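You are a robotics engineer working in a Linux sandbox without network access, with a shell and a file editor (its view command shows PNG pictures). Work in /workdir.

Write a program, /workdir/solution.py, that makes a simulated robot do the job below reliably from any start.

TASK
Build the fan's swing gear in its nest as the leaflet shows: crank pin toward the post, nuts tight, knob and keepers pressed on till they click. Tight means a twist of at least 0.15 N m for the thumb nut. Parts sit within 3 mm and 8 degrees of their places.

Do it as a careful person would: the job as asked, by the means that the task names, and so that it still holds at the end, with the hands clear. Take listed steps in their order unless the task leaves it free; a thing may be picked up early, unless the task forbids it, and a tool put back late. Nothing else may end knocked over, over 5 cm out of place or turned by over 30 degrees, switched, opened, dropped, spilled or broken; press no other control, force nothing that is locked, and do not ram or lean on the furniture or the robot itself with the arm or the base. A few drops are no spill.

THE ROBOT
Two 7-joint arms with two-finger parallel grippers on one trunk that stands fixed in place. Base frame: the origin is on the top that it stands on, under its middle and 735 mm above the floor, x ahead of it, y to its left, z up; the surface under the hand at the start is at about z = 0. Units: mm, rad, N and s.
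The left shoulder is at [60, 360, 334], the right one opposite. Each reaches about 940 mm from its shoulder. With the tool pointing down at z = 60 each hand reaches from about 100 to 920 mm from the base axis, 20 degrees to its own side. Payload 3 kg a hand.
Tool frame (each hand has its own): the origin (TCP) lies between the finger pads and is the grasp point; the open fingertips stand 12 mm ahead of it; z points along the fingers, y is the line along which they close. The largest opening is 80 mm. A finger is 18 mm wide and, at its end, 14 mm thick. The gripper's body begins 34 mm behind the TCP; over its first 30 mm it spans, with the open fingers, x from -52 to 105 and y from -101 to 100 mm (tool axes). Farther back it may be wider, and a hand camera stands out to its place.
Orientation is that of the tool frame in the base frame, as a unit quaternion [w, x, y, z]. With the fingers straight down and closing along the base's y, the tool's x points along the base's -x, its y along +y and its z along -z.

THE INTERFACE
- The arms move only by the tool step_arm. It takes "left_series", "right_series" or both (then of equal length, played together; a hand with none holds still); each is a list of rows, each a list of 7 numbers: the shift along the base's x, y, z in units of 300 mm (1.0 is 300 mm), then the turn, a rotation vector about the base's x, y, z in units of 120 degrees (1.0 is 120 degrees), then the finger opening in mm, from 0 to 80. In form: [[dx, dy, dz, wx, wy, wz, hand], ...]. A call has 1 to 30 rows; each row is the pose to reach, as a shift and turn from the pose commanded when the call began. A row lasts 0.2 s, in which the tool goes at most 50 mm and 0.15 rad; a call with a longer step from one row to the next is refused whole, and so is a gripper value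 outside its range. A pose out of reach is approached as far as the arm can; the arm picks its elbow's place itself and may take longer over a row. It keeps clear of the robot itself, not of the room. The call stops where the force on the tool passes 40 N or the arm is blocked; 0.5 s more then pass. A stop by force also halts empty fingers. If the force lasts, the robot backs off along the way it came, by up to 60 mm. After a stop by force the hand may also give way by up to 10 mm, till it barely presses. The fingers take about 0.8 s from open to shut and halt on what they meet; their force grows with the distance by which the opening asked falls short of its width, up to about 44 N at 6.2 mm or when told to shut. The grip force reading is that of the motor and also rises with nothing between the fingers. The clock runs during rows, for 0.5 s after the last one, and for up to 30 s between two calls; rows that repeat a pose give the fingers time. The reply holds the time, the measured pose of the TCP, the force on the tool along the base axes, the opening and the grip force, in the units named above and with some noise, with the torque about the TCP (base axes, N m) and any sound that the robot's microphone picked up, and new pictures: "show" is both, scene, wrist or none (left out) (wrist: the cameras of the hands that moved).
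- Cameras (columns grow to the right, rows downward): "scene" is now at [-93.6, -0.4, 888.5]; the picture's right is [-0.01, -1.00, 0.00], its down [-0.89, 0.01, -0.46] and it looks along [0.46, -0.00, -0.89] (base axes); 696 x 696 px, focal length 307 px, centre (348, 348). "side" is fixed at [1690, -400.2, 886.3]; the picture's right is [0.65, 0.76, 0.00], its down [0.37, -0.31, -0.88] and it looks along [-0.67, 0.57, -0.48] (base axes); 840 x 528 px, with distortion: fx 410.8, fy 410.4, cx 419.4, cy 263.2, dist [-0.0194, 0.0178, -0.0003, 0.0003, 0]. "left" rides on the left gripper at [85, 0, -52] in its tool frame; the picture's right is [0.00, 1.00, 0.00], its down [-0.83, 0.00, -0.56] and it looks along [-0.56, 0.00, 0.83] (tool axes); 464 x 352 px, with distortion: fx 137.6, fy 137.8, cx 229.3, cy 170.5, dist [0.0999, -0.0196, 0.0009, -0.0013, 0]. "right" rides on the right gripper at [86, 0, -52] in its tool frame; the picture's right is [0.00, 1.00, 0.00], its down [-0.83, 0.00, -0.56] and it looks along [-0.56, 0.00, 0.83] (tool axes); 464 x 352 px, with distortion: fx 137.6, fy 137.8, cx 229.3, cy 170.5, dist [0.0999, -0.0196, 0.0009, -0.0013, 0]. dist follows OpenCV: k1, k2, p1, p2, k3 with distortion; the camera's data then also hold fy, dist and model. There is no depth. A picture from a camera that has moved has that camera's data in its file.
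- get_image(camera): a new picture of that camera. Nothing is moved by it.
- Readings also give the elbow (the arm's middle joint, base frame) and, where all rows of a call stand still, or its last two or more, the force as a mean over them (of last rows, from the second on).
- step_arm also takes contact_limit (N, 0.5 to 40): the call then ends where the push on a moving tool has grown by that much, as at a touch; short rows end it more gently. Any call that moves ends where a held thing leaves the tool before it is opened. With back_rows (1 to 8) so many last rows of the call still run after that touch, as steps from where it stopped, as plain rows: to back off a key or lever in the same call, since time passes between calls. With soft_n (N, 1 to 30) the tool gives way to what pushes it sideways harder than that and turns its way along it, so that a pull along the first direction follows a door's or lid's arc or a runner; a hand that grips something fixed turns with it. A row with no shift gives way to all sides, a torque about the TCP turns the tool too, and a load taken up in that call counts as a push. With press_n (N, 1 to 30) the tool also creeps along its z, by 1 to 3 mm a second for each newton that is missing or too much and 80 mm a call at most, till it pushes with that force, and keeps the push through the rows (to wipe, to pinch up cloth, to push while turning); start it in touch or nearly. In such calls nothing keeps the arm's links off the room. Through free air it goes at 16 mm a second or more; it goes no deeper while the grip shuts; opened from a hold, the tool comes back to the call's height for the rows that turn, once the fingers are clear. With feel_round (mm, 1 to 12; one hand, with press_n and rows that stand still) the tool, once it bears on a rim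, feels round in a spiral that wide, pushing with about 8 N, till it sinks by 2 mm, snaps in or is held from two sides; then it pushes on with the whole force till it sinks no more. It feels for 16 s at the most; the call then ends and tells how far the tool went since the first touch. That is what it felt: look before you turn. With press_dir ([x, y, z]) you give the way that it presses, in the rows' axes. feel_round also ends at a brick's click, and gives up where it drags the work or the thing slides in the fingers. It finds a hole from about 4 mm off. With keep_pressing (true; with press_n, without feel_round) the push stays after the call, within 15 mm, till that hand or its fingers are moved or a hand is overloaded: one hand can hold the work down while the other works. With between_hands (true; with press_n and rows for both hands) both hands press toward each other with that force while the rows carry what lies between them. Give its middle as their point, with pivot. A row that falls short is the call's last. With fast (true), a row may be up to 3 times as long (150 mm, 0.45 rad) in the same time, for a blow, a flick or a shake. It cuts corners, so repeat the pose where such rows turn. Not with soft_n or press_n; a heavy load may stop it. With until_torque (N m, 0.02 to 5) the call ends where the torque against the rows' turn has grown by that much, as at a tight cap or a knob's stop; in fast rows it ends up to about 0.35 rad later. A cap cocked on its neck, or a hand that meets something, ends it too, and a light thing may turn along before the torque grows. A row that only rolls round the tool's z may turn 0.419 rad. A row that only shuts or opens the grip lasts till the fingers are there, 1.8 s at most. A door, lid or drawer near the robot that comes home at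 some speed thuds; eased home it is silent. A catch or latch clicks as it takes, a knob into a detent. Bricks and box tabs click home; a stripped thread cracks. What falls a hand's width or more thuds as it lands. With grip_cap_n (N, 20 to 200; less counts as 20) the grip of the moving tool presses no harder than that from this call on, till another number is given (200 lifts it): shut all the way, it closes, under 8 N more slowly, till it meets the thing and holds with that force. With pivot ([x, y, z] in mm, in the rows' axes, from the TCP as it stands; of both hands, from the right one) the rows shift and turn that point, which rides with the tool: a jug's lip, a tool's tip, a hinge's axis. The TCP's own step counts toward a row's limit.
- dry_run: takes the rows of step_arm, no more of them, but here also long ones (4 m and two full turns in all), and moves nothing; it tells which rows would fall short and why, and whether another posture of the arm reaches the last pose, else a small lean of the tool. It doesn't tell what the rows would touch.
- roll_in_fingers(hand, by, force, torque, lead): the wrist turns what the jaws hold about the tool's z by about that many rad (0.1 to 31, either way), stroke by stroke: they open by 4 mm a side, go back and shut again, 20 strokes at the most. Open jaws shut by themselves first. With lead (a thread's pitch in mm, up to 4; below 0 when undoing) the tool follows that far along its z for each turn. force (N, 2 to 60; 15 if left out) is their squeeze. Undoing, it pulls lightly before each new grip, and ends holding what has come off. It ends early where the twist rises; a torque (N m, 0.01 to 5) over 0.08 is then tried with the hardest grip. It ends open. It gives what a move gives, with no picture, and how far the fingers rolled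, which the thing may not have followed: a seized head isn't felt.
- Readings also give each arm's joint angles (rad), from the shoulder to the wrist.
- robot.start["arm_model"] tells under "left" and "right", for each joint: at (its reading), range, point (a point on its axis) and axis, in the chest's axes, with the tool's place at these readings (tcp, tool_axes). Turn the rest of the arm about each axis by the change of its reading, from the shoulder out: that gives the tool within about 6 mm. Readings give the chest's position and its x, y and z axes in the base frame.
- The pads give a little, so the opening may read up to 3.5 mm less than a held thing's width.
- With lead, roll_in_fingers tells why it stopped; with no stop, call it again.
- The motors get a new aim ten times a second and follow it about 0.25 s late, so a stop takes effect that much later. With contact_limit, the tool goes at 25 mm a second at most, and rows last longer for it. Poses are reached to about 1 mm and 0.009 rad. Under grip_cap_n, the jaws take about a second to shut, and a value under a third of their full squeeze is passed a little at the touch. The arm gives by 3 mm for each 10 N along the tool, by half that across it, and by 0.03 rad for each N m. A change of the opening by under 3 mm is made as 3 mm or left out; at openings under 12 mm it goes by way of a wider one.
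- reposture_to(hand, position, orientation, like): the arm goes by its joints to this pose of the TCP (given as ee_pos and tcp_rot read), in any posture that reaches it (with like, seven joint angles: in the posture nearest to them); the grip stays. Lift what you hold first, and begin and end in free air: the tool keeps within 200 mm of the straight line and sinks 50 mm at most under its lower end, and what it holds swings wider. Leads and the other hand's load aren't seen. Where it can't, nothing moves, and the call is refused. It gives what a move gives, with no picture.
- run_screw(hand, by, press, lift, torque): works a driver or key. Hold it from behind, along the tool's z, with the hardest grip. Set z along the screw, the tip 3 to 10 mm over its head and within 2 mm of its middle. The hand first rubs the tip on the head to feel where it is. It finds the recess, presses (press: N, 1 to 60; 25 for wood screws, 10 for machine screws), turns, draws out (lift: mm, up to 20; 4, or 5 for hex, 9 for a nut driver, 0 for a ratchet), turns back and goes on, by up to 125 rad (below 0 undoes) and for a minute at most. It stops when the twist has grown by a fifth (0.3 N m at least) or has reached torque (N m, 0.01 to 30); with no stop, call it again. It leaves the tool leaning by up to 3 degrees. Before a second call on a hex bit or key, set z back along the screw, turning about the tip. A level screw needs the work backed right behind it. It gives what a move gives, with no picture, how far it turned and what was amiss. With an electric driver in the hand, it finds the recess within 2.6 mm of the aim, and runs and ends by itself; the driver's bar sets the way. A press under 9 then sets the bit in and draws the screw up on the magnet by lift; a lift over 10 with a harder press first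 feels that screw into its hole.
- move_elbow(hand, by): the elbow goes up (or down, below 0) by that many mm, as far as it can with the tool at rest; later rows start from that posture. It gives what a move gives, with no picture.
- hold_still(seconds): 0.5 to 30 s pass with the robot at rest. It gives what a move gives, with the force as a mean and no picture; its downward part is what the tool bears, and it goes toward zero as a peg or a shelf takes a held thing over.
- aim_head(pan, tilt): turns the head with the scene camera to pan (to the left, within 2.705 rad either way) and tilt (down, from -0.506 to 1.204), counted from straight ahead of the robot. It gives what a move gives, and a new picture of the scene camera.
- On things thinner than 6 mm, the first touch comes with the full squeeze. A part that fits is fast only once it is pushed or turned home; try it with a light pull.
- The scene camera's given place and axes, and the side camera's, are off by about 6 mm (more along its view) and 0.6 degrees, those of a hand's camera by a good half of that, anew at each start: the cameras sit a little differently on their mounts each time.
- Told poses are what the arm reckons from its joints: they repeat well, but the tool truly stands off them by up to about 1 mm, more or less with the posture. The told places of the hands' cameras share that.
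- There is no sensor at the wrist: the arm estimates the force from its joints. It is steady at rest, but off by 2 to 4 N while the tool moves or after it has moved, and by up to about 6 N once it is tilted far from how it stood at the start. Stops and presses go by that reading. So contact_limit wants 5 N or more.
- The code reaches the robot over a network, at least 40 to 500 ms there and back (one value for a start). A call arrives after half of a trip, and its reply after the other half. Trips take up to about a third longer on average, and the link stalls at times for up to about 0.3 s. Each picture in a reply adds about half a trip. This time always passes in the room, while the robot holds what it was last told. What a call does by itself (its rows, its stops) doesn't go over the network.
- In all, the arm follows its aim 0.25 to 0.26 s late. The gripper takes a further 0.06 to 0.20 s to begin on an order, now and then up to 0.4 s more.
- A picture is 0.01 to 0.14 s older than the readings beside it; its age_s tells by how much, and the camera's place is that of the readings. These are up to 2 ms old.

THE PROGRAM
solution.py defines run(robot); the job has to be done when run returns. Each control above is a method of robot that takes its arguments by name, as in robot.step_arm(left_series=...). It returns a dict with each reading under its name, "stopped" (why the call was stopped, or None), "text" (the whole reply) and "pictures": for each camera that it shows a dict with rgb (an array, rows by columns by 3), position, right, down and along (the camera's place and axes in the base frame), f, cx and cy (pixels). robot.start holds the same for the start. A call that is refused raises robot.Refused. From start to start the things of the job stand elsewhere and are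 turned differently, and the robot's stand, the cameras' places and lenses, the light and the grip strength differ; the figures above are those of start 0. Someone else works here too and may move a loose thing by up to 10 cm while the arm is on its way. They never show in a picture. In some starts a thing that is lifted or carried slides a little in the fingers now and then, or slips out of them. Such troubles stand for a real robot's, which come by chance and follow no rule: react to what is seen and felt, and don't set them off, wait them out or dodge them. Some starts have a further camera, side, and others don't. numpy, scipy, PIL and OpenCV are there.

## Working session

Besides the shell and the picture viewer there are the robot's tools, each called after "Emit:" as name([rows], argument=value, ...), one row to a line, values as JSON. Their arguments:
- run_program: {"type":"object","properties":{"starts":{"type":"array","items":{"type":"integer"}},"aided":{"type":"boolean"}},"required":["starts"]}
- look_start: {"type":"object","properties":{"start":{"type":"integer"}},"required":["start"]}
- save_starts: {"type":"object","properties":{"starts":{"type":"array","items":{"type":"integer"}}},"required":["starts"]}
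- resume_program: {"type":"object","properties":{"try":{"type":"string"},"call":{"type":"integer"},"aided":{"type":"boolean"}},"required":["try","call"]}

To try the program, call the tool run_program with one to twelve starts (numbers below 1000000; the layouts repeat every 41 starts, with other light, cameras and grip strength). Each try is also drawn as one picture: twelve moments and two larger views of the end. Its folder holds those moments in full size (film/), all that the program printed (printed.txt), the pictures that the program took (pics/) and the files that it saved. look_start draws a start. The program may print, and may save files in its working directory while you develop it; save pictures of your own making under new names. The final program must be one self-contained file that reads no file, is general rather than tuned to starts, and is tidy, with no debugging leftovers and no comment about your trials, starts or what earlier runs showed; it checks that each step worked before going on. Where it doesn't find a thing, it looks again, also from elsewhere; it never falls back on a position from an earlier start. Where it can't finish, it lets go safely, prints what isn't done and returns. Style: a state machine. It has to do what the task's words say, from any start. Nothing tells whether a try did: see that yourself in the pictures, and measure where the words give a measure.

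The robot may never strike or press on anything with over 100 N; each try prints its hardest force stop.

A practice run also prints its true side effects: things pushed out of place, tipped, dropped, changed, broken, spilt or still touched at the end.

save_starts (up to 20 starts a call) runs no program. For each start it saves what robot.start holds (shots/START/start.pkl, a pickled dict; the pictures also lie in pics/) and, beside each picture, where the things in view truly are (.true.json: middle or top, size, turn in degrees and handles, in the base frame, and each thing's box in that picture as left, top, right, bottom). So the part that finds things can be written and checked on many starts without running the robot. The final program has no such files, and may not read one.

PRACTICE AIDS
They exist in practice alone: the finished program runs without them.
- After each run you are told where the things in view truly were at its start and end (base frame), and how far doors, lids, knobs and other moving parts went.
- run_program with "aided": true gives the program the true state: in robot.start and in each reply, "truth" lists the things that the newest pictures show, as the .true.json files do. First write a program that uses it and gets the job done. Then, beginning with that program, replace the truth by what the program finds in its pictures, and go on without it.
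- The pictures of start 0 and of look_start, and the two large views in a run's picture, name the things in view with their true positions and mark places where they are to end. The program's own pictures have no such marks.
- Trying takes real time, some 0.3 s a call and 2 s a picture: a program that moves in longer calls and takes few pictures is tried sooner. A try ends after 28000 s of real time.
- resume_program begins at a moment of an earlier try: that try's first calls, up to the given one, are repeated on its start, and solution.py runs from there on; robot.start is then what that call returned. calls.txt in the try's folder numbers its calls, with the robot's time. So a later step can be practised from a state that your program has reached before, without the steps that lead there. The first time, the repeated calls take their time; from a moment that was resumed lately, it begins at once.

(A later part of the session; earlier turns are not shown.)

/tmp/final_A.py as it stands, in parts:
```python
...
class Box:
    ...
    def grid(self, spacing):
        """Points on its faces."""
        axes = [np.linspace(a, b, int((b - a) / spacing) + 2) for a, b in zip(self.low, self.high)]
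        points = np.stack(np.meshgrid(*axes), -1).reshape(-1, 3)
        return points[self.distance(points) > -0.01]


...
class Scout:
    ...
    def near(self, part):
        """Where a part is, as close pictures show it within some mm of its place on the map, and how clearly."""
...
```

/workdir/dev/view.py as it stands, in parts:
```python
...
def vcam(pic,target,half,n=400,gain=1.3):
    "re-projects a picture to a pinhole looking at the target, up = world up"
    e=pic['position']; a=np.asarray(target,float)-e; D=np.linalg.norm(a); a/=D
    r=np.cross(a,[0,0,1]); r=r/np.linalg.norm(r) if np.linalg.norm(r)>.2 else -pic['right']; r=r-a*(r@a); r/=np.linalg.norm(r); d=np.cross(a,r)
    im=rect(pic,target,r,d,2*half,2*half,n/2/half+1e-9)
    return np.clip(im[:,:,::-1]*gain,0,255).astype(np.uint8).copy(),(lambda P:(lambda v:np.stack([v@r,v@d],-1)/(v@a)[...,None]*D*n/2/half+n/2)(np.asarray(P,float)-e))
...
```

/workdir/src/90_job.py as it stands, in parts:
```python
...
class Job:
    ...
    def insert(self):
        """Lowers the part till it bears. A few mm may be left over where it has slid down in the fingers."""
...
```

```bash
cd /workdir; cat dev/view.py | head -40; cat > /tmp/sheet.py <<'E'
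import sys,glob,json,re,cv2,numpy as np
sys.path.insert(0,'/workdir/dev'); import view as V
run=sys.argv[1]; boards=dict((int(a.split(':')[0]),float(a.split(':')[1])) for a in sys.argv[2:])
def load(f):
    d=json.load(open(f)); 
    for k in ('position','right','down','along'): d[k]=np.array(d[k])
    d['rgb']=cv2.imread(f[:-5]+'.png')[...,::-1].copy(); return d
pre,end=[],[]
for s,by in boards.items():
    fs=sorted([f for f in glob.glob(f'/workdir/runs/{run}_start{s}/pics/*.json') if 'true' not in f and ('left' in f or 'right' in f)],key=lambda f:int(f.split('/')[-1].split('_')[0]))
    c=np.array([360,by+32,42.]); near=[]
    for f in fs:
        d=json.load(open(f)); v=c-d['position']; 
        if np.linalg.norm(v)<175 and v@np.array(d['along'])/np.linalg.norm(v)>0.7: near.append(f)
    green=[]
    for f in near:
        im,_=V.vcam(load(f),c,16,60,1.0); im=im[:60,:60].astype(float)
        g=((im[...,1]>1.25*im[...,0])&(im[...,1]>1.25*im[...,2])).mean()
        if g>0.08: green.append(f)
    row=[]
    for f in green[-2:]:
        im,_=V.vcam(load(f),c-(0,16,0),48,300,1.1); im=np.ascontiguousarray(im[:300,:300]); cv2.putText(im,f'{s} {f.split("/")[-1][:-5]}',(4,16),0,.5,(255,255,255),1); row.append(im)
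    pre.append(np.vstack(row))
    c=np.array([360,by-15,65.]); near=[f for f in fs if np.linalg.norm(c-json.load(open(f))['position'])<200]
    row=[]
    for f in near[-3:-1]:
        im,_=V.vcam(load(f),c,85,300,1.1); im=np.ascontiguousarray(im[:300,:300]); cv2.putText(im,f'{s} {f.split("/")[-1][:-5]}',(4,16),0,.5,(255,255,255),1); row.append(im)
    end.append(np.vstack(row))
for n,L in (('pre',pre),('end',end)):
    while len(L)%5: L.append(0*L[0])
    cv2.imwrite(f'/tmp/{n}.png',np.vstack([np.hstack(L[i:i+5]) for i in range(0,len(L),5)]))
E
python3 /tmp/sheet.py 038 30:0 31:50 32:50 33:100 34:50 35:50 36:50 37:50 38:50 39:100
```

```text
import pickle,cv2,numpy as np,sys
sys.path.insert(0,'/workdir/dev')
from geo import *
def vcam(pic,target,half,n=400,gain=1.3):
    "re-projects a picture to a pinhole looking at the target, up = world up"
    e=pic['position']; a=np.asarray(target,float)-e; D=np.linalg.norm(a); a/=D
    r=np.cross(a,[0,0,1]); r=r/np.linalg.norm(r) if np.linalg.norm(r)>.2 else -pic['right']; r=r-a*(r@a); r/=np.linalg.norm(r); d=np.cross(a,r)
    im=rect(pic,target,r,d,2*half,2*half,n/2/half+1e-9)
    return np.clip(im[:,:,::-1]*gain,0,255).astype(np.uint8).copy(),(lambda P:(lambda v:np.stack([v@r,v@d],-1)/(v@a)[...,None]*D*n/2/half+n/2)(np.asarray(P,float)-e))
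def grid(ims,cols):
    ims=list(ims)+[0*ims[0]]*(-len(ims)%cols)
    return np.vstack([np.hstack(ims[i:i+cols]) for i in range(0,len(ims),cols)])
```

View /tmp/pre.png

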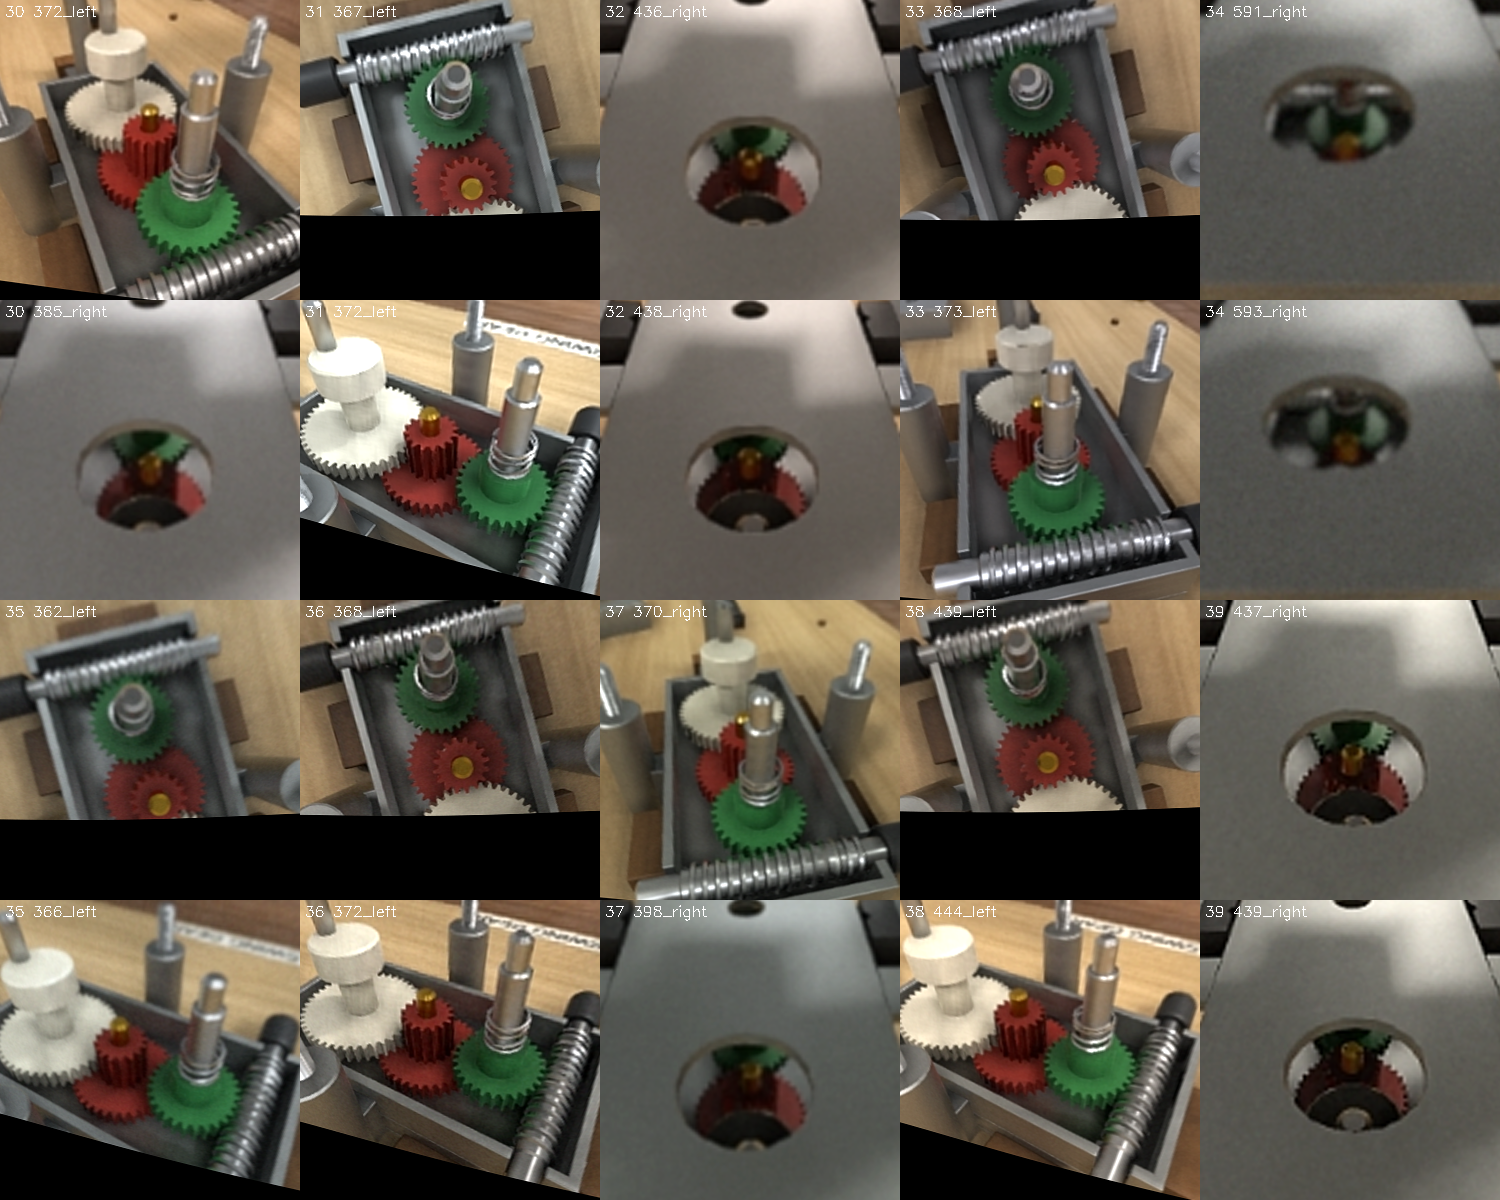

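View /tmp/end.png

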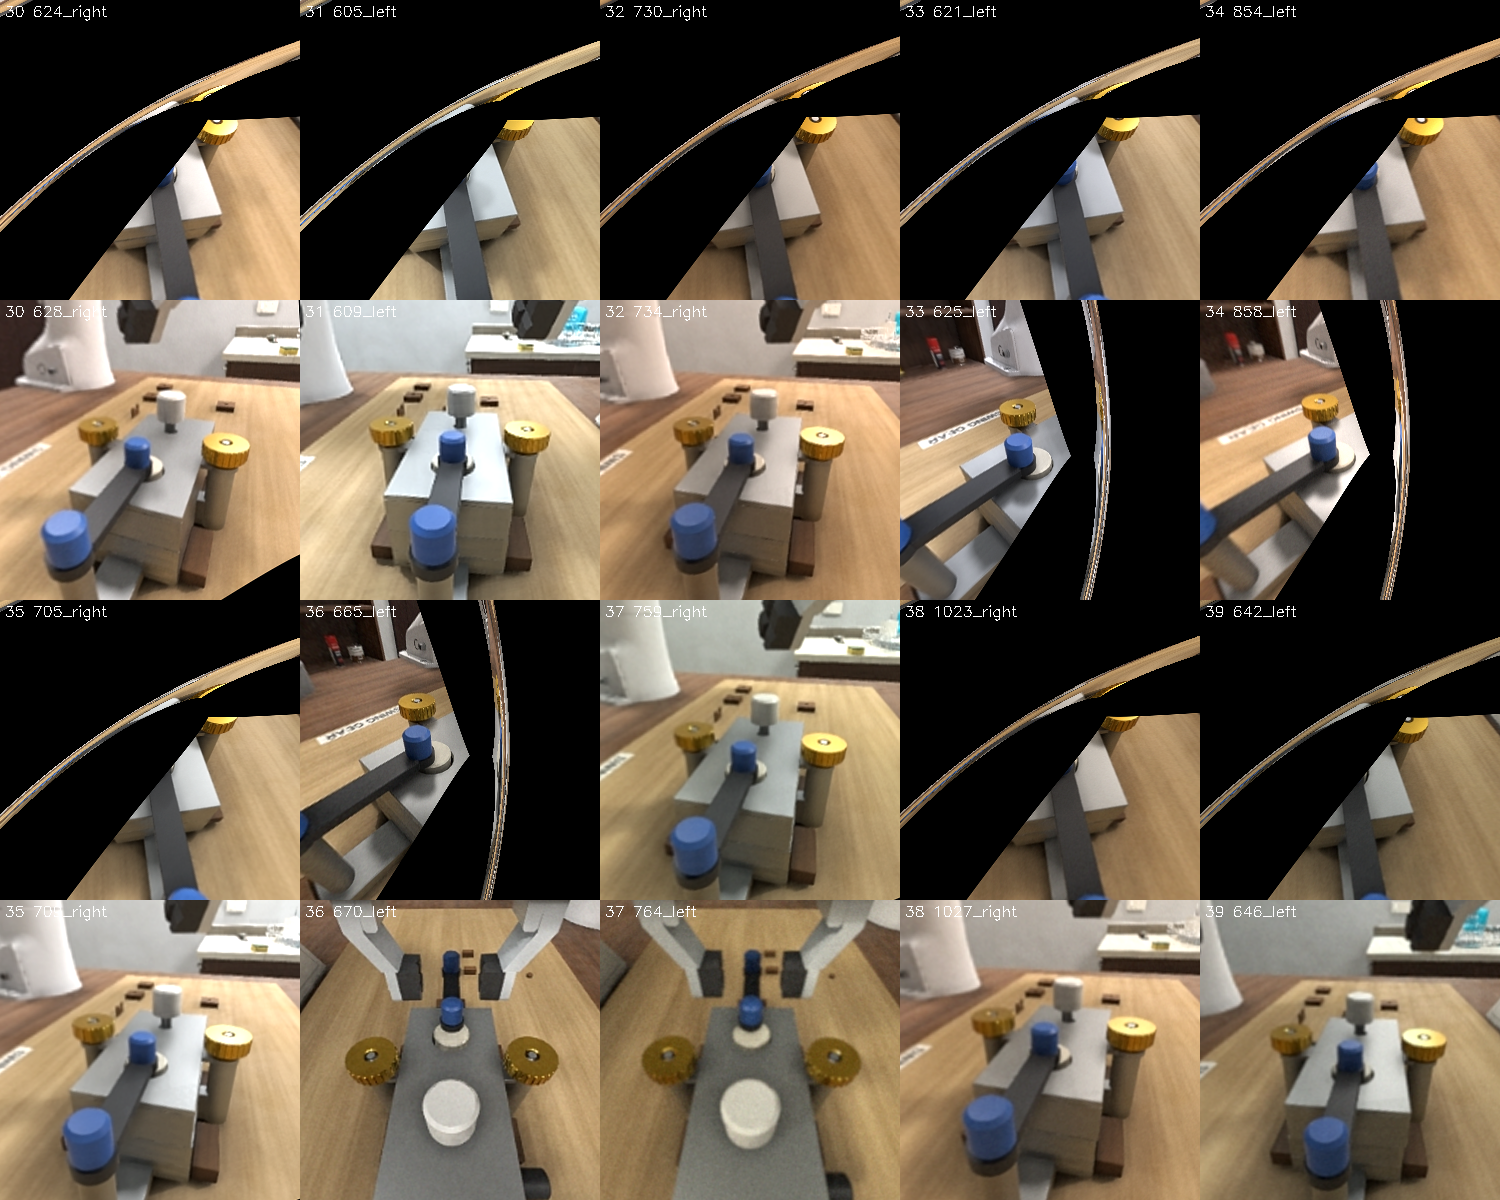

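```bash
cd /workdir; cat > /tmp/sheet2.py <<'E'
import sys,glob,json,re,cv2,numpy as np
sys.path.insert(0,'/workdir/dev'); import view as V
def load(f):
    d=json.load(open(f)); 
    for k in ('position','right','down','along'): d[k]=np.array(d[k])
    d['rgb']=cv2.imread(f[:-5]+'.png')[...,::-1].copy(); return d
def files(run): return sorted([f for f in glob.glob(f'/workdir/runs/{run}/pics/*.json') if 'true' not in f and ('left' in f or 'right' in f)],key=lambda f:int(f.split('/')[-1].split('_')[0]))
num=lambda f:int(f.split('/')[-1].split('_')[0])
ims=[]
for s,by,lim in ((32,50,436),(34,50,591),(39,100,437)):
    c=np.array([360,by+32,42.]); g=[]
    for f in files(f'038_start{s}'):
        d=json.load(open(f)); v=c-d['position']
        if num(f)<lim and np.linalg.norm(v)<130 and v@np.array(d['along'])/np.linalg.norm(v)>0.7: g.append(f)
    for f in g[-3:]:
        im,_=V.vcam(load(f),c-(0,16,0),48,300,1.1); im=np.ascontiguousarray(im[:300,:300]); cv2.putText(im,f'{s} {f.split("/")[-1][:-5]}',(4,16),0,.5,(255,255,255),1); ims.append(im)
cv2.imwrite('/tmp/pre2.png',V.grid(ims,3))
fs=[f for f in files('038_start38') if num(f)>690]
print(len(fs),[num(f) for f in fs])
ims=[]
for f in fs:
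    im=cv2.resize(cv2.imread(f[:-5]+'.png'),(174,132),interpolation=cv2.INTER_AREA); cv2.putText(im,f.split("/")[-1][:-5],(4,12),0,.4,(255,255,255),1); ims.append(im)
cv2.imwrite('/tmp/k38.png',V.grid(ims,10))
E
python3 /tmp/sheet2.py
```

```text
76 [694, 700, 708, 720, 727, 733, 735, 737, 739, 741, 744, 748, 753, 755, 758, 760, 762, 764, 766, 768, 771, 775, 780, 785, 791, 793, 795, 798, 801, 806, 817, 823, 827, 831, 837, 847, 850, 855, 857, 859, 861, 863, 866, 870, 874, 876, 879, 882, 884, 886, 888, 890, 893, 897, 902, 908, 920, 926, 930, 933, 936, 941, 947, 960, 965, 969, 975, 989, 994, 998, 1003, 1010, 1012, 1023, 1027, 1033]
```

View /tmp/pre2.png

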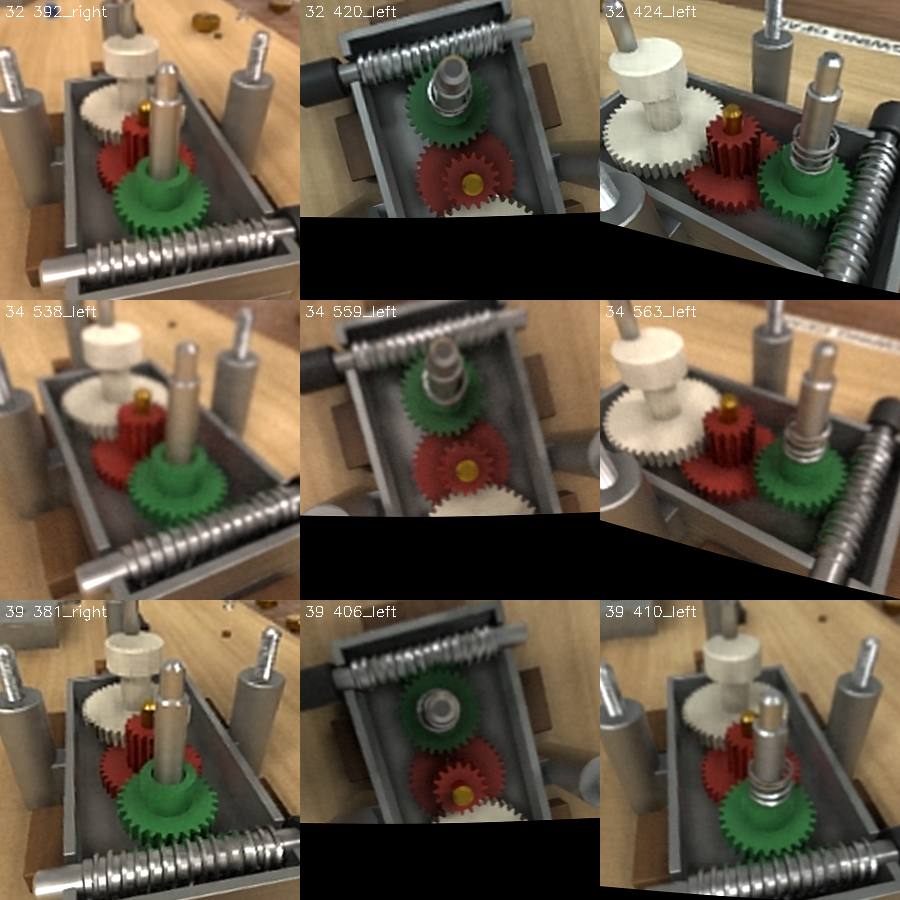

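View /tmp/k38.png

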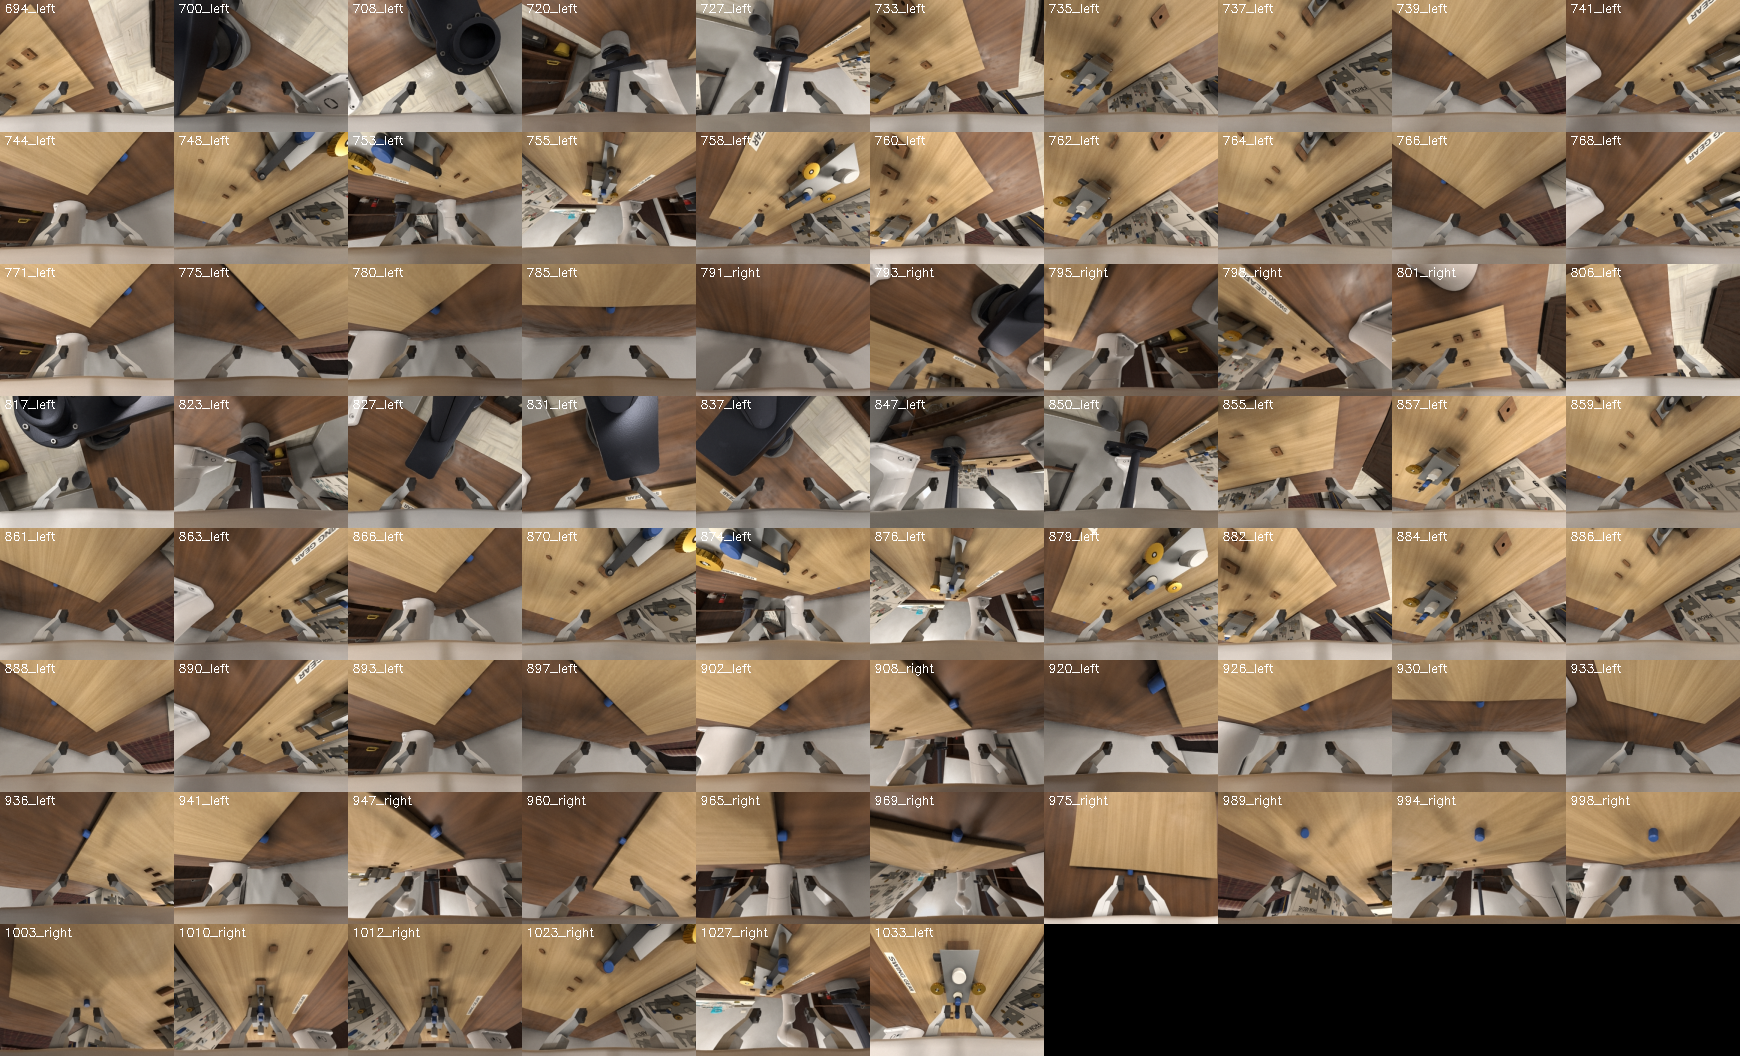

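```bash
cd /workdir; mkdir -p dev/keep; cp /tmp/final_A.py dev/keep/final_A.py; cp -r src dev/keep/src_A; cat dev/harness.py; cat dev/run_full.py; cat /tmp/k1.py; grep -n 'drag\|Step' runs/036_start27/dev.txt | cut -c1-260 | tail -40
```

```text
import pickle,time,re,copy,io
np.set_printoptions(precision=2,suppress=True,linewidth=200)
DEV_SETBACKS=12;LOG=[];TRACE=[];CK={};TRUTH={};CALLS=[0]
KINDS={k.name:k for k,_ in STEPS}
TN={'gear case lid':'lid','swing link':'link','link keeper':'keeper'}
class Counted:
    def __init__(s,r): s.r=r; s.start=r.start; s.Refused=r.Refused
    def __getattr__(s,n):
        f=getattr(s.r,n)
        def g(**k):
            try: r=f(**k)
            except s.Refused as e: TRACE.append((CALLS[0],n,k,'refused '+str(e))); raise
            CALLS[0]+=1; TRACE.append((CALLS[0],n,k,{a:b for a,b in r.items() if a!='pictures'}))
            snd=[l for l in r.get('text','').split('\n') if re.search('heard|slid|slip|left the|crack',l)]
            if snd: print('   SOUND',CALLS[0],snd)
            return r
        return g
def photo(s,hand):
    r=s.robot.get_image(camera=hand); d=r['pictures'][hand]
    p=Picture(d,s.lenses[hand],s.arms[hand].width); p.n=len(LOG); p.truth=r.get('truth')
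    e=dict(hand=hand,data={**d,'rgb':cv2.imencode('.png',np.asarray(d['rgb']))[1]},opening=p.opening,truth=p.truth,tag=getattr(s,'tag',''),t=s.reply['time_s'],call=CALLS[0])
    with open('log.pkl','ab') as f: pickle.dump(e,f)
    LOG.append(0); return p
Cell.photo=photo
def pack(o):
    if isinstance(o,Pose): return ('#P',o.p,o.R)
    if isinstance(o,Part): return ('#Part',o.kind.name,pack(o.pose),{k:pack(v) for k,v in vars(o).items() if k not in('kind','pose','shape','colour')},id(o))
    if isinstance(o,Plan): return ('#Plan',{k:pack(v) for k,v in o._asdict().items()})
    if isinstance(o,Grip): return ('#G',pack(o.pose),o.width)
    if isinstance(o,Kind): return ('#K',o.name)
    if isinstance(o,Picture): return ('#None',)
    if isinstance(o,(list,tuple)): return type(o)(pack(x) for x in o)
    if isinstance(o,dict): return {k:pack(v) for k,v in o.items()}
    return o
def unpack(o,memo):
    if isinstance(o,tuple) and o and isinstance(o[0],str) and o[0][0]=='#':
        if o[0]=='#None': return None
        if o[0]=='#P': return Pose(o[1],o[2])
        if o[0]=='#K': return KINDS[o[1]]
        if o[0]=='#Part':
            if o[4] not in memo:
                memo[o[4]]=Part(KINDS[o[1]],unpack(o[2],memo)); vars(memo[o[4]]).update(unpack(o[3],memo))
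            return memo[o[4]]
        if o[0]=='#G': return Grip(unpack(o[1],memo),o[2],0)
        d=unpack(o[1],memo)
        if 'grasp' in d: d['grip']=Grip(d.pop('grasp'),d['part'].kind.width,0)
        d.setdefault('opening',d['grip'].wide); d.setdefault('risk',0)
        return Plan(**d)
    if isinstance(o,(list,tuple)): return type(o)(unpack(x,memo) for x in o)
    if isinstance(o,dict): return {k:unpack(v,memo) for k,v in o.items()}
    return o
def snapshot(j):
    c=j.cell
    return copy.deepcopy(pack(dict(job={k:v for k,v in vars(j).items() if k not in('robot','cell','scout') and not callable(v) or isinstance(v,Pose)},
        cell={k:v for k,v in vars(c).items() if k not in('robot','reply','arms','lenses','case')},case=c.case.pose,reply={k:v for k,v in c.reply.items() if k!='pictures'},
        arms={h:{k:v for k,v in vars(a).items() if k not in('cell','robot')} for h,a in c.arms.items()},lenses={h:vars(l) for h,l in c.lenses.items()})))
def revive(robot,d):
    d=unpack(d,{}); j=Job.__new__(Job); c=j.cell=Cell.__new__(Cell); j.robot=c.robot=robot
    vars(j).update(d['job']); vars(c).update(d['cell']); c.reply=d['reply']; c.case=Body(CASE,d['case']); c.arms={}; c.lenses={}
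    for h in HANDS:
        a=c.arms[h]=Arm.__new__(Arm); a.cell,a.robot=c,robot; vars(a).update(d['arms'][h])
        l=c.lenses[h]=Lens.__new__(Lens); vars(l).update(d['lenses'][h])
        if 'error' in vars(l): l.correction=nudge(vars(l).pop('error'))
    j.scout=Scout(c); return j
def restore(robot,run,call,state=None):
    ck=pickle.load(open(f'/workdir/runs/{run}/ck.pkl','rb')); CK.update({k:v for k,v in ck.items() if k[0]<=call})
    key=[k for k in ck if k[0]==call and state in(None,k[2])][0]; CALLS[0]=call
    j=revive(Counted(robot),ck[key]); return j,getattr(j,key[2])
def dump(j):
    pickle.dump(CK,open('ck.pkl','wb')); pickle.dump(TRACE,open('trace.pkl','wb'))
def drive(j,state,until=None):
    try:
        while state:
            n=state.__name__; j.cell.tag=f'{j.step} {n}'; CK[CALLS[0],j.step,n]=snapshot(j)
            print(f'[{CALLS[0]}] t={j.cell.reply["time_s"]:.0f} cpu={time.process_time():.0f} pic={len(LOG)} step {j.step} {STEPS[j.step][0].name if j.step<len(STEPS) else ""}: {n}')
            if until and until(j,n): break
            try: state=state()
            except (Trouble,j.robot.Refused) as t:
                print('  TROUBLE',j.step,t); j.setbacks+=1; state=j.recover
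            if state and j.setbacks>DEV_SETBACKS: print('  TROUBLE gave up'); state=j.give_up()
    finally: dump(j)
def extra(r):
    keys=('time_s','left_','right_','chest','head','truth','picture')
    return [l for l in r['text'].split('\n') if not l.startswith(keys)]
def true(p,kind): return [(np.array(t['centre']),t.get('yaw'),t.get('tilt')) for t in (p.truth or []) if TN.get(t['name'],t['name'])==kind.name]
def dt(t): return f'{t.p} yaw {np.degrees(tool_yaw(t)):.0f} lean {np.degrees(np.arcsin(t.R[2,0])):.0f}'
def dev(*a): print(*[re.sub(r'np\.float\d\d|array','',str(x)) for x in a],flush=True)
def practise(start):
    import sys,traceback
    out=sys.stdout; sys.stdout=open('dev.txt','w'); j,state,*until=start()
    try: drive(j,state,*until)
    except Exception: traceback.print_exc(file=sys.stdout); traceback.print_exc(limit=-2,file=out)
    finally: sys.stdout.close(); sys.stdout=out
    print('step',j.step,'t',round(j.cell.reply['time_s']),'cpu',round(time.process_time()),'MB',__import__('resource').getrusage(0).ru_maxrss//1024,[l[10:60] for l in open('dev.txt').read().split('\n') if 'TROUBLE' in l or 'in its seat' in l][:8])
def run(robot):
    def start():
        j=Job(Counted(robot)); return j,j.find_case
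    practise(start)
exec(open('/workdir/dev/load.py').read())
j=ck('036_start27',523,'choose'); c=j.cell; part=[p for p in c.loose if p.kind is KNOB][0]
print(part.centre,part.pose.axis,c.board.p)
res=[]
for yaw,lean in [(y,l) for y in (0,5,10,15) for l in range(35,66,5)]+[(y,l) for y in (180,185,190,195) for l in (-20,-25,-30,-35)]:
    best=None
    for dx in np.arange(0,22,1.):
        for z in np.arange(10,30,1.):
            t=tool_pose((part.centre[0]+dx,part.centre[1],z),rad(yaw),rad(lean))
            t0=tool_pose(t.p,rad(0 if yaw<90 else 180),rad(lean))
            if bite(KNOB,Grip(part.pose.inv()@t0,20,0))<4: continue
            pts=t(hand_points(26)); clear=min(Body(BOARD,c.board).distance(pts).min(),pts[:,2].min())
            fg=foot_gap(t(HAND_SPHERES),RADII[HAND_FROM:])
            s=min(fg+6,(clear-0.8)*1.0)
            if best is None or s>best[0]: best=(s,dx,z,fg,clear)
    print(yaw,lean,np.round(best,1))
340:[526] t=1293 cpu=124 pic=117 step 11 pull knob: drag
343:  dragged [-0.1  0.1  0.8] [-57.73  93.64   0.  ] [ 3.  -2.3  2.9]
356:[549] t=1369 cpu=155 pic=120 step 11 pull knob: drag
359:  dragged [-0.9  3.2  0.6] [-57.88  93.54   0.  ] [ 5.4 -1.1  4.3]
372:[573] t=1444 cpu=182 pic=123 step 11 pull knob: drag
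375:  dragged [18.85 35.28  0.  ] [18.85 35.28  0.  ] [-0.4 -0.9 -0.7]
388:[598] t=1524 cpu=212 pic=126 step 11 pull knob: drag
391:  dragged [18.58 35.42  0.  ] [18.58 35.42  0.  ] [ 1.3 -0.6 -1.4]
404:[623] t=1604 cpu=241 pic=129 step 11 pull knob: drag
407:  dragged [18.66 35.38  0.  ] [18.66 35.38  0.  ] [ 0.9 -0.8 -2.4]
420:[648] t=1684 cpu=270 pic=132 step 11 pull knob: drag
423:  dragged [18.84 35.29  0.  ] [18.84 35.29  0.  ] [ 1.7 -0.8 -0.1]
436:[673] t=1761 cpu=295 pic=135 step 11 pull knob: drag
439:  dragged [21.74 39.4   0.  ] [21.74 39.4   0.  ] [ 0.1  0.  -2.6]
452:[698] t=1834 cpu=320 pic=138 step 11 pull knob: drag
455:  dragged [21.66 39.44  0.  ] [21.66 39.44  0.  ] [ 1.4 -1.  -1. ]
468:[723] t=1908 cpu=344 pic=141 step 11 pull knob: drag
471:  dragged [20.6  40.01  0.  ] [20.6  40.01  0.  ] [ 0.5 -2.3 -2.7]
```

```bash
cd /workdir; grep -n '#DEV' src/*.py | cut -c1-220; cat dev/tr.py; nproc; free -m
```

```text
src/40_arm.py:46:    @property  #DEV
src/40_arm.py:47:    def force(self):  #DEV
src/40_arm.py:48:        return vec(*self.reading('ft_force'))  #DEV
src/40_arm.py:49:  #DEV
src/70_find.py:191:                dev('    end', side, round(facing, 2), round(middle / rim, 2))  #DEV
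src/75_scout.py:44:                dev('  near seat', found.centre - part.centre, np.degrees(rot_log(pose.R @ part.pose.R.T)), round(support, 2), 'TRUE', [(t[0] - part.centre, t[1:]) for t in true(pictures[-1], part.kind
src/75_scout.py:69:            dev('  inspect', kind.name, point, round(score, 2))  #DEV
src/75_scout.py:74:                dev('  fit', kind.name, Part(kind, fit.pose).centre, fit.pose.axis, round(np.degrees(fit.pose.yaw)), np.round(fit[::2] + fit[3:], 2), true(pictures[-1], kind))  #DEV
src/75_scout.py:89:                dev('  sighting', kind.name, point, round(_, 2))  #DEV
src/90_job.py:68:        dev('  calibrated', round(support, 2), cell.board.p, np.degrees(cell.board.yaw))  #DEV
src/90_job.py:117:        dev('  plan', round(found[0], 2), self.plan.to_seat, 'risk', round(self.plan.risk, 1), self.plan.hand, dt(self.part.pose @ self.plan.grip.pose), '->', dt(self.plan.goal @ self.plan.grip.pose))  
src/90_job.py:138:        dev('  near', pose.p - part.pose.p, np.degrees(rot_log(pose.R @ part.pose.R.T)), round(support, 2), Part(part.kind, pose).centre, true(picture, part.kind))  #DEV
src/90_job.py:151:            dev('  touched', arm.tool.p - tool.p, arm.force)  #DEV
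src/90_job.py:157:        dev('  width', arm.width, arm.force, arm.tool.p - (part.pose @ grip.pose).p)  #DEV
src/90_job.py:163:        self.in_hand(cell.photo(arm.hand))  #DEV
src/90_job.py:165:  #DEV
src/90_job.py:166:    def in_hand(self, picture):  #DEV
src/90_job.py:167:        part = Part(self.part.kind, picture.tool @ self.held)  #DEV
src/90_job.py:168:        dev('  in hand TRUE', [((t[0] - part.centre) @ picture.tool.R, t[1:]) for t in true(picture, part.kind) if np.linalg.norm(t[0] - part.centre) < 25])  #DEV
src/90_job.py:207:        dev('  touched', arm.tool.p - (part.pose @ self.plan.grip.pose).p, arm.force)  #DEV
src/90_job.py:209:        dev('  pressing', arm.tool.p - (part.pose @ self.plan.grip.pose).p, arm.force)  #DEV
src/90_job.py:211:        dev('  dragged', arm.aim.p - start.p, self.plan.goal.p - part.pose.p, arm.force)  #DEV
src/90_job.py:234:            self.in_hand(picture)  #DEV
src/90_job.py:238:            dev('  case', case.p - cell.case.pose.p, round(_, 2), 'error', self.goal.p - part.pose.p, np.degrees(rot_log(self.goal.R @ part.pose.R.T)))  #DEV
src/90_job.py:257:        dev('  short by', round(self.offset()[2], 2), self.offset()[:2], arm.force)  #DEV
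src/90_job.py:261:            dev('  felt, short by', round(self.offset()[2], 2), self.offset()[:2], arm.force, extra(self.cell.reply))  #DEV
src/90_job.py:289:            dev('  rolled', rolled, tight, arm.tool.p - self.goal.p)  #DEV
src/90_job.py:307:            dev('  twist', stroke, round(loaded, 3), arm.width, arm.reading('finger_force'), arm.tool.p - stud, arm.q[6])  #DEV
src/90_job.py:309:            dev('    drop', round(loaded - arm.twist, 3))  #DEV
src/90_job.py:332:                dev('  pressed', force, arm.tool.p - self.goal.p, arm.force, extra(self.cell.reply)[1:])  #DEV
src/90_job.py:334:        dev('  eased', arm.tool.p - self.goal.p, arm.force)  #DEV
src/90_job.py:348:                dev('  touch', self.arm.tool.p - top.p)  #DEV
src/90_job.py:394:        dev('  crank', np.degrees(turn), np.degrees(np.arctan2(y, x)).round(1), boss.p - seat.p, round(boss_support, 2), round(support, 2), round(on_lid / on_boss, 2), true(picture, CRANK))  #DEV
import pickle,sys,numpy as np
np.set_printoptions(precision=2,suppress=True,linewidth=200)
T=pickle.load(open(f'/workdir/runs/{sys.argv[1]}/trace.pkl','rb')); a,b=int(sys.argv[2]),int(sys.argv[3]); t0=0
for n,name,k,r in T:
    if isinstance(r,str):
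        if a<=n<=b: print(n,name,k.get('hand'),np.array(k.get('position',0)),r[:150])
        continue
    t=r.get('time_s',t0); h=k.get('hand') or ('left' if 'left_series' in k else 'right')
    if a<=n<=b:
        o={x:y for x,y in k.items() if x not in('hand','position','orientation','like','left_series','right_series')}
        ex=[l[:220] for l in r.get('text','').split('\n') if not l.startswith(('time_s','left_','right_','chest','head','truth','picture')) and l and name!='get_image']
        print(n,'%.1f +%.1f'%(t,t-t0),name[:6],h[0],len(k.get(h+'_series',[])),o,*([np.array(r[h+'_ee_pos']).round(1),np.array(r[h+'_joint angles']),r[h+'_grip_width'],np.array(r[h+'_ft_force']).round(0)] if h+'_ee_pos' in r else []),*ex)
    t0=t
2
               total        used        free      shared  buff/cache   available
Mem:            3984         368        3364          13         494        3615
Swap:              0           0           0
```

```bash
cd /workdir; sed -n 330,392p runs/036_start27/dev.txt | cut -c1-240; python3 dev/tr.py 036_start27 524 532 | cut -c1-330; python3 dev/tr.py 036_start27 570 580 | cut -c1-330
```

```text
  case [-0.34 -0.79  0.52] 0.63 error [  0.16  -0.07 -18.25] [-0.09  0.12  0.02]
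[515] t=1249 cpu=106 pic=115 step 10 link: insert
  short by -0.52 [-0.27 -0.65] [ 0.1 -1.1  6. ]
[516] t=1252 cpu=106 pic=115 step 10 link: release
[517] t=1253 cpu=106 pic=115 step 10 link: verify
  near seat [-0.11  0.38 -0.38] [-0.17 -1.86 -0.01] 0.79 TRUE []
[523] t=1263 cpu=107 pic=117 step 10 link: next_step
[523] t=1263 cpu=107 pic=117 step 11 pull knob: choose
  plan 33.13 False risk 9.3 right [ 183.92 -319.3    37.34] yaw 40 lean 50 -> [ 126.2  -225.67   37.34] yaw 40 lean 50
[523] t=1263 cpu=124 pic=117 step 11 pull knob: approach
[526] t=1293 cpu=124 pic=117 step 11 pull knob: drag
  touched [ 0.58  0.1  -2.74] [ 2.3 -1.7 -0.5]
  pressing [ 0.48  0.6  -2.84] [ 2.8 -2.5  2.7]
  dragged [-0.1  0.1  0.8] [-57.73  93.64   0.  ] [ 3.  -2.3  2.9]
[530] t=1300 cpu=124 pic=117 step 11 pull knob: find_again
  inspect pull knob [ 171.77 -321.39    5.14] 0.66
  inspect pull knob [ 171.77 -321.39   12.14] 0.63
    end -1 0.59 0.68
  fit pull knob [ 173.13 -321.11   10.83] [ 1.  0. -0.] 0 [2.02 0.85 0.85] []
  inspect pull knob [ 171.77 -321.39   12.14] 0.63
    end -1 0.61 0.66
  fit pull knob [ 173.16 -321.24   10.89] [ 1.    0.03 -0.  ] 2 [1.87 0.84 0.82] []
[544] t=1336 cpu=137 pic=120 step 11 pull knob: survey
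[544] t=1336 cpu=137 pic=120 step 11 pull knob: choose
  plan 35.78 False risk 8.7 right [ 183.77 -316.05   37.34] yaw 40 lean 50 -> [ 125.89 -222.51   37.34] yaw 40 lean 50
[544] t=1336 cpu=155 pic=120 step 11 pull knob: approach
[549] t=1369 cpu=155 pic=120 step 11 pull knob: drag
  touched [-0.27 -0.05 -3.44] [ 3.3 -0.5  2.6]
  pressing [-0.27 -0.05 -3.54] [ 2.6 -0.7  5.4]
  dragged [-0.9  3.2  0.6] [-57.88  93.54   0.  ] [ 5.4 -1.1  4.3]
[553] t=1376 cpu=155 pic=120 step 11 pull knob: find_again
  inspect pull knob [ 170.82 -319.48    5.14] 0.66
  inspect pull knob [ 170.82 -319.48   12.14] 0.63
    end -1 0.61 0.64
  fit pull knob [ 171.89 -319.09   10.72] [ 1.    0.03 -0.  ] 2 [1.95 0.83 0.9 ] []
  inspect pull knob [ 170.82 -319.48   12.14] 0.63
    end -1 0.61 0.64
  fit pull knob [ 171.8  -319.19   10.62] [ 1.    0.03 -0.  ] 2 [1.85 0.84 0.83] []
[568] t=1414 cpu=166 pic=123 step 11 pull knob: survey
[568] t=1414 cpu=166 pic=123 step 11 pull knob: choose
  plan 31.07 False risk 9.6 right [ 183.21 -319.19   37.34] yaw 0 lean 50 -> [ 202.06 -283.91   37.34] yaw 0 lean 50
[568] t=1414 cpu=182 pic=123 step 11 pull knob: approach
[573] t=1444 cpu=182 pic=123 step 11 pull knob: drag
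  touched [-0.41  0.09  7.06] [ 2.1 -0.7  1.5]
  pressing [-0.41  0.09  7.06] [ 2.1 -0.7  1.6]
  dragged [18.85 35.28  0.  ] [18.85 35.28  0.  ] [-0.4 -0.9 -0.7]
[577] t=1450 cpu=182 pic=123 step 11 pull knob: find_again
  inspect pull knob [ 174.76 -315.68    5.14] 0.29
  inspect pull knob [ 174.76 -315.68   12.14] 0.5
    end -1 0.72 0.53
  fit pull knob [ 171.85 -319.3    10.65] [-1.   -0.04  0.  ] -178 [1.96 0.8  0.93] []
  inspect pull knob [ 173.32 -318.57   12.14] 0.59
    end -1 0.72 0.52
  fit pull knob [ 171.82 -319.3    10.66] [-1.   -0.04  0.  ] -178 [1.99 0.8  0.9 ] []
[593] t=1488 cpu=192 pic=126 step 11 pull knob: survey
[593] t=1488 cpu=192 pic=126 step 11 pull knob: choose
  plan 34.12 False risk 9.1 right [ 183.23 -316.3    37.34] yaw 0 lean 50 -> [ 201.81 -280.88   37.34] yaw 0 lean 50
[593] t=1488 cpu=212 pic=126 step 11 pull knob: approach
[598] t=1524 cpu=212 pic=126 step 11 pull knob: drag
  touched [ 0.57  0.7  -3.64] [ 2.2 -0.5  0.1]
  pressing [ 0.87  0.6  -4.24] [ 2.9 -0.6  1.7]
  dragged [18.58 35.42  0.  ] [18.58 35.42  0.  ] [ 1.3 -0.6 -1.4]
[602] t=1533 cpu=212 pic=126 step 11 pull knob: find_again
524 1284.2 +21.5 repost l 0 {} [345.7 271.6 804.3] [ 0.29 -0.55  0.01  1.4   0.01  1.9  -0.01] 80.0 [3. 1. 1.]
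525 1288.3 +4.1 repost r 0 {} [ 183.7 -319.3  137. ] [ 0.37 -0.24  0.16  2.99 -0.11  1.26 -0.11] 80.0 [ 1.  1. -2.]
526 1292.7 +4.4 step_a r 8 {'contact_limit': 14} [ 184.1 -319.4   45.2] [ 0.33  0.2   0.13  2.93 -0.25  0.9   0.03] 0.0 [ 0. -2. -1.] right joints allow a turn about the tool's z of: [0.0, -0.524]
527 1296.4 +3.7 step_a r 16 {'contact_limit': 5} [ 184.5 -319.2   34.6] [ 0.56  0.25 -0.07  2.92 -0.19  0.85 -0.01] 0.0 [ 2. -2. -0.] right joints allow a turn about the tool's z of: [0.0, -0.524] stopped in row 13 (right hand): the force on the tool changed by as much as was asked; the commanded pose now lies on the row's line,
528 1297.2 +0.8 step_a r 1 {} [ 184.4 -318.7   34.5] [ 0.56  0.25 -0.06  2.92 -0.19  0.85 -0.01] 0.0 [ 3. -2.  3.] right joints allow a turn about the tool's z of: [0.0, -0.524]
529 1298.0 +0.8 step_a r 29 {'contact_limit': 16} [ 184.4 -319.1   34.4] [ 0.56  0.25 -0.07  2.92 -0.19  0.85 -0.01] 0.0 [ 3. -2.  3.] right hand out of reach, approached as far as the arm can: row 1 (row 1: the arm would meet the robot's body; short by 4.0 mm and 0.0 rad) right joints allow a turn about the tool's z of: [0.0, -
530 1300.3 +2.3 step_a r 4 {} [ 184.  -319.6  113.7] [ 1.12 -0.17 -0.66  2.98 -0.26  1.18  0.03] 0.0 [ 1.  2. -3.] right joints allow a turn about the tool's z of: [2.094, -4.538]
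531 1304.7 +4.4 repost r 0 {} [ 414.8 -121.9  152.6] [ 1.69  0.3  -1.16  2.38  0.52  1.06 -0.12] 0.0 [ 1. -2. -3.]
532 1306.8 +2.1 repost r 0 {} [ 258.2 -298.   114.5] [ 2.47  0.73 -1.86  3.01  0.87  1.06 -0.58] 0.0 [3. 1. 1.]
570 1434.5 +2.2 repost l 0 {} [503.6 -12.1 576.3] [ 0.72  0.01 -0.04  1.47  0.07  1.5   0.42] 80.0 [ 1.  0. -0.]
571 1436.2 +1.7 repost l 0 {} [344.8 271.6 805. ] [ 0.29 -0.55  0.    1.4   0.01  1.9  -0.  ] 80.0 [1. 0. 2.]
572 1439.6 +3.4 repost r 0 {} [ 183.  -319.3  137.5] [ 0.08 -0.24  0.08  2.99  0.14  1.27  0.05] 80.0 [4. 1. 0.]
573 1444.0 +4.4 step_a r 8 {'contact_limit': 14} [ 182.8 -318.9   45.4] [0.08 0.19 0.08 2.94 0.15 0.89 0.03] 0.0 [ 2. -1.  2.] right joints allow a turn about the tool's z of: [0.698, 0.0]
574 1445.6 +1.6 step_a r 16 {'contact_limit': 5} [ 182.8 -319.1   44.4] [0.08 0.2  0.08 2.94 0.15 0.88 0.03] 0.0 [ 2. -1.  2.] right hand out of reach, approached as far as the arm can: row 5 (row 5: the arm would meet the robot's body; short by 4.0 mm and 0.0 rad) right joints allow a turn about the tool's z of: [0.698, 0.0]
575 1446.4 +0.8 step_a r 1 {} [ 182.8 -319.1   44.4] [0.08 0.2  0.08 2.94 0.15 0.88 0.03] 0.0 [ 2. -1.  2.] right joints allow a turn about the tool's z of: [0.698, 0.0]
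576 1449.2 +2.8 step_a r 11 {'contact_limit': 16} [ 201.5 -283.8   44.1] [0.12 0.23 0.15 2.86 0.23 0.92 0.07] 0.0 [-0. -1. -1.] right joints allow a turn about the tool's z of: [2.094, -4.712]
577 1450.4 +1.2 step_a r 3 {} [ 200.8 -284.   114.9] [ 0.12 -0.08  0.16  2.91  0.24  1.18  0.08] 0.0 [ 1.  1. -1.] right joints allow a turn about the tool's z of: [1.92, -3.665]
578 1453.4 +3.0 repost r 0 {} [ 463.8 -142.5  215.8] [ 0.11 -0.12  0.27  2.58  1.03  0.7  -1.02] 0.0 [-1. -0. -2.]
579 1456.6 +3.2 repost r 0 {} [ 294.9 -195.9  112.2] [-0.19  0.26  0.93  2.56  2.68 -0.47 -2.79] 0.0 [ 1. -1. -1.]
580 1457.8 +1.2 step_a r 3 {} [ 238.1 -235.5   95.1] [-0.29  0.13  1.03  2.77  2.77 -0.32 -2.85] 79.6 [ 3. -0. -2.] right joints allow a turn about the tool's z of: [4.887, -1.745]
```

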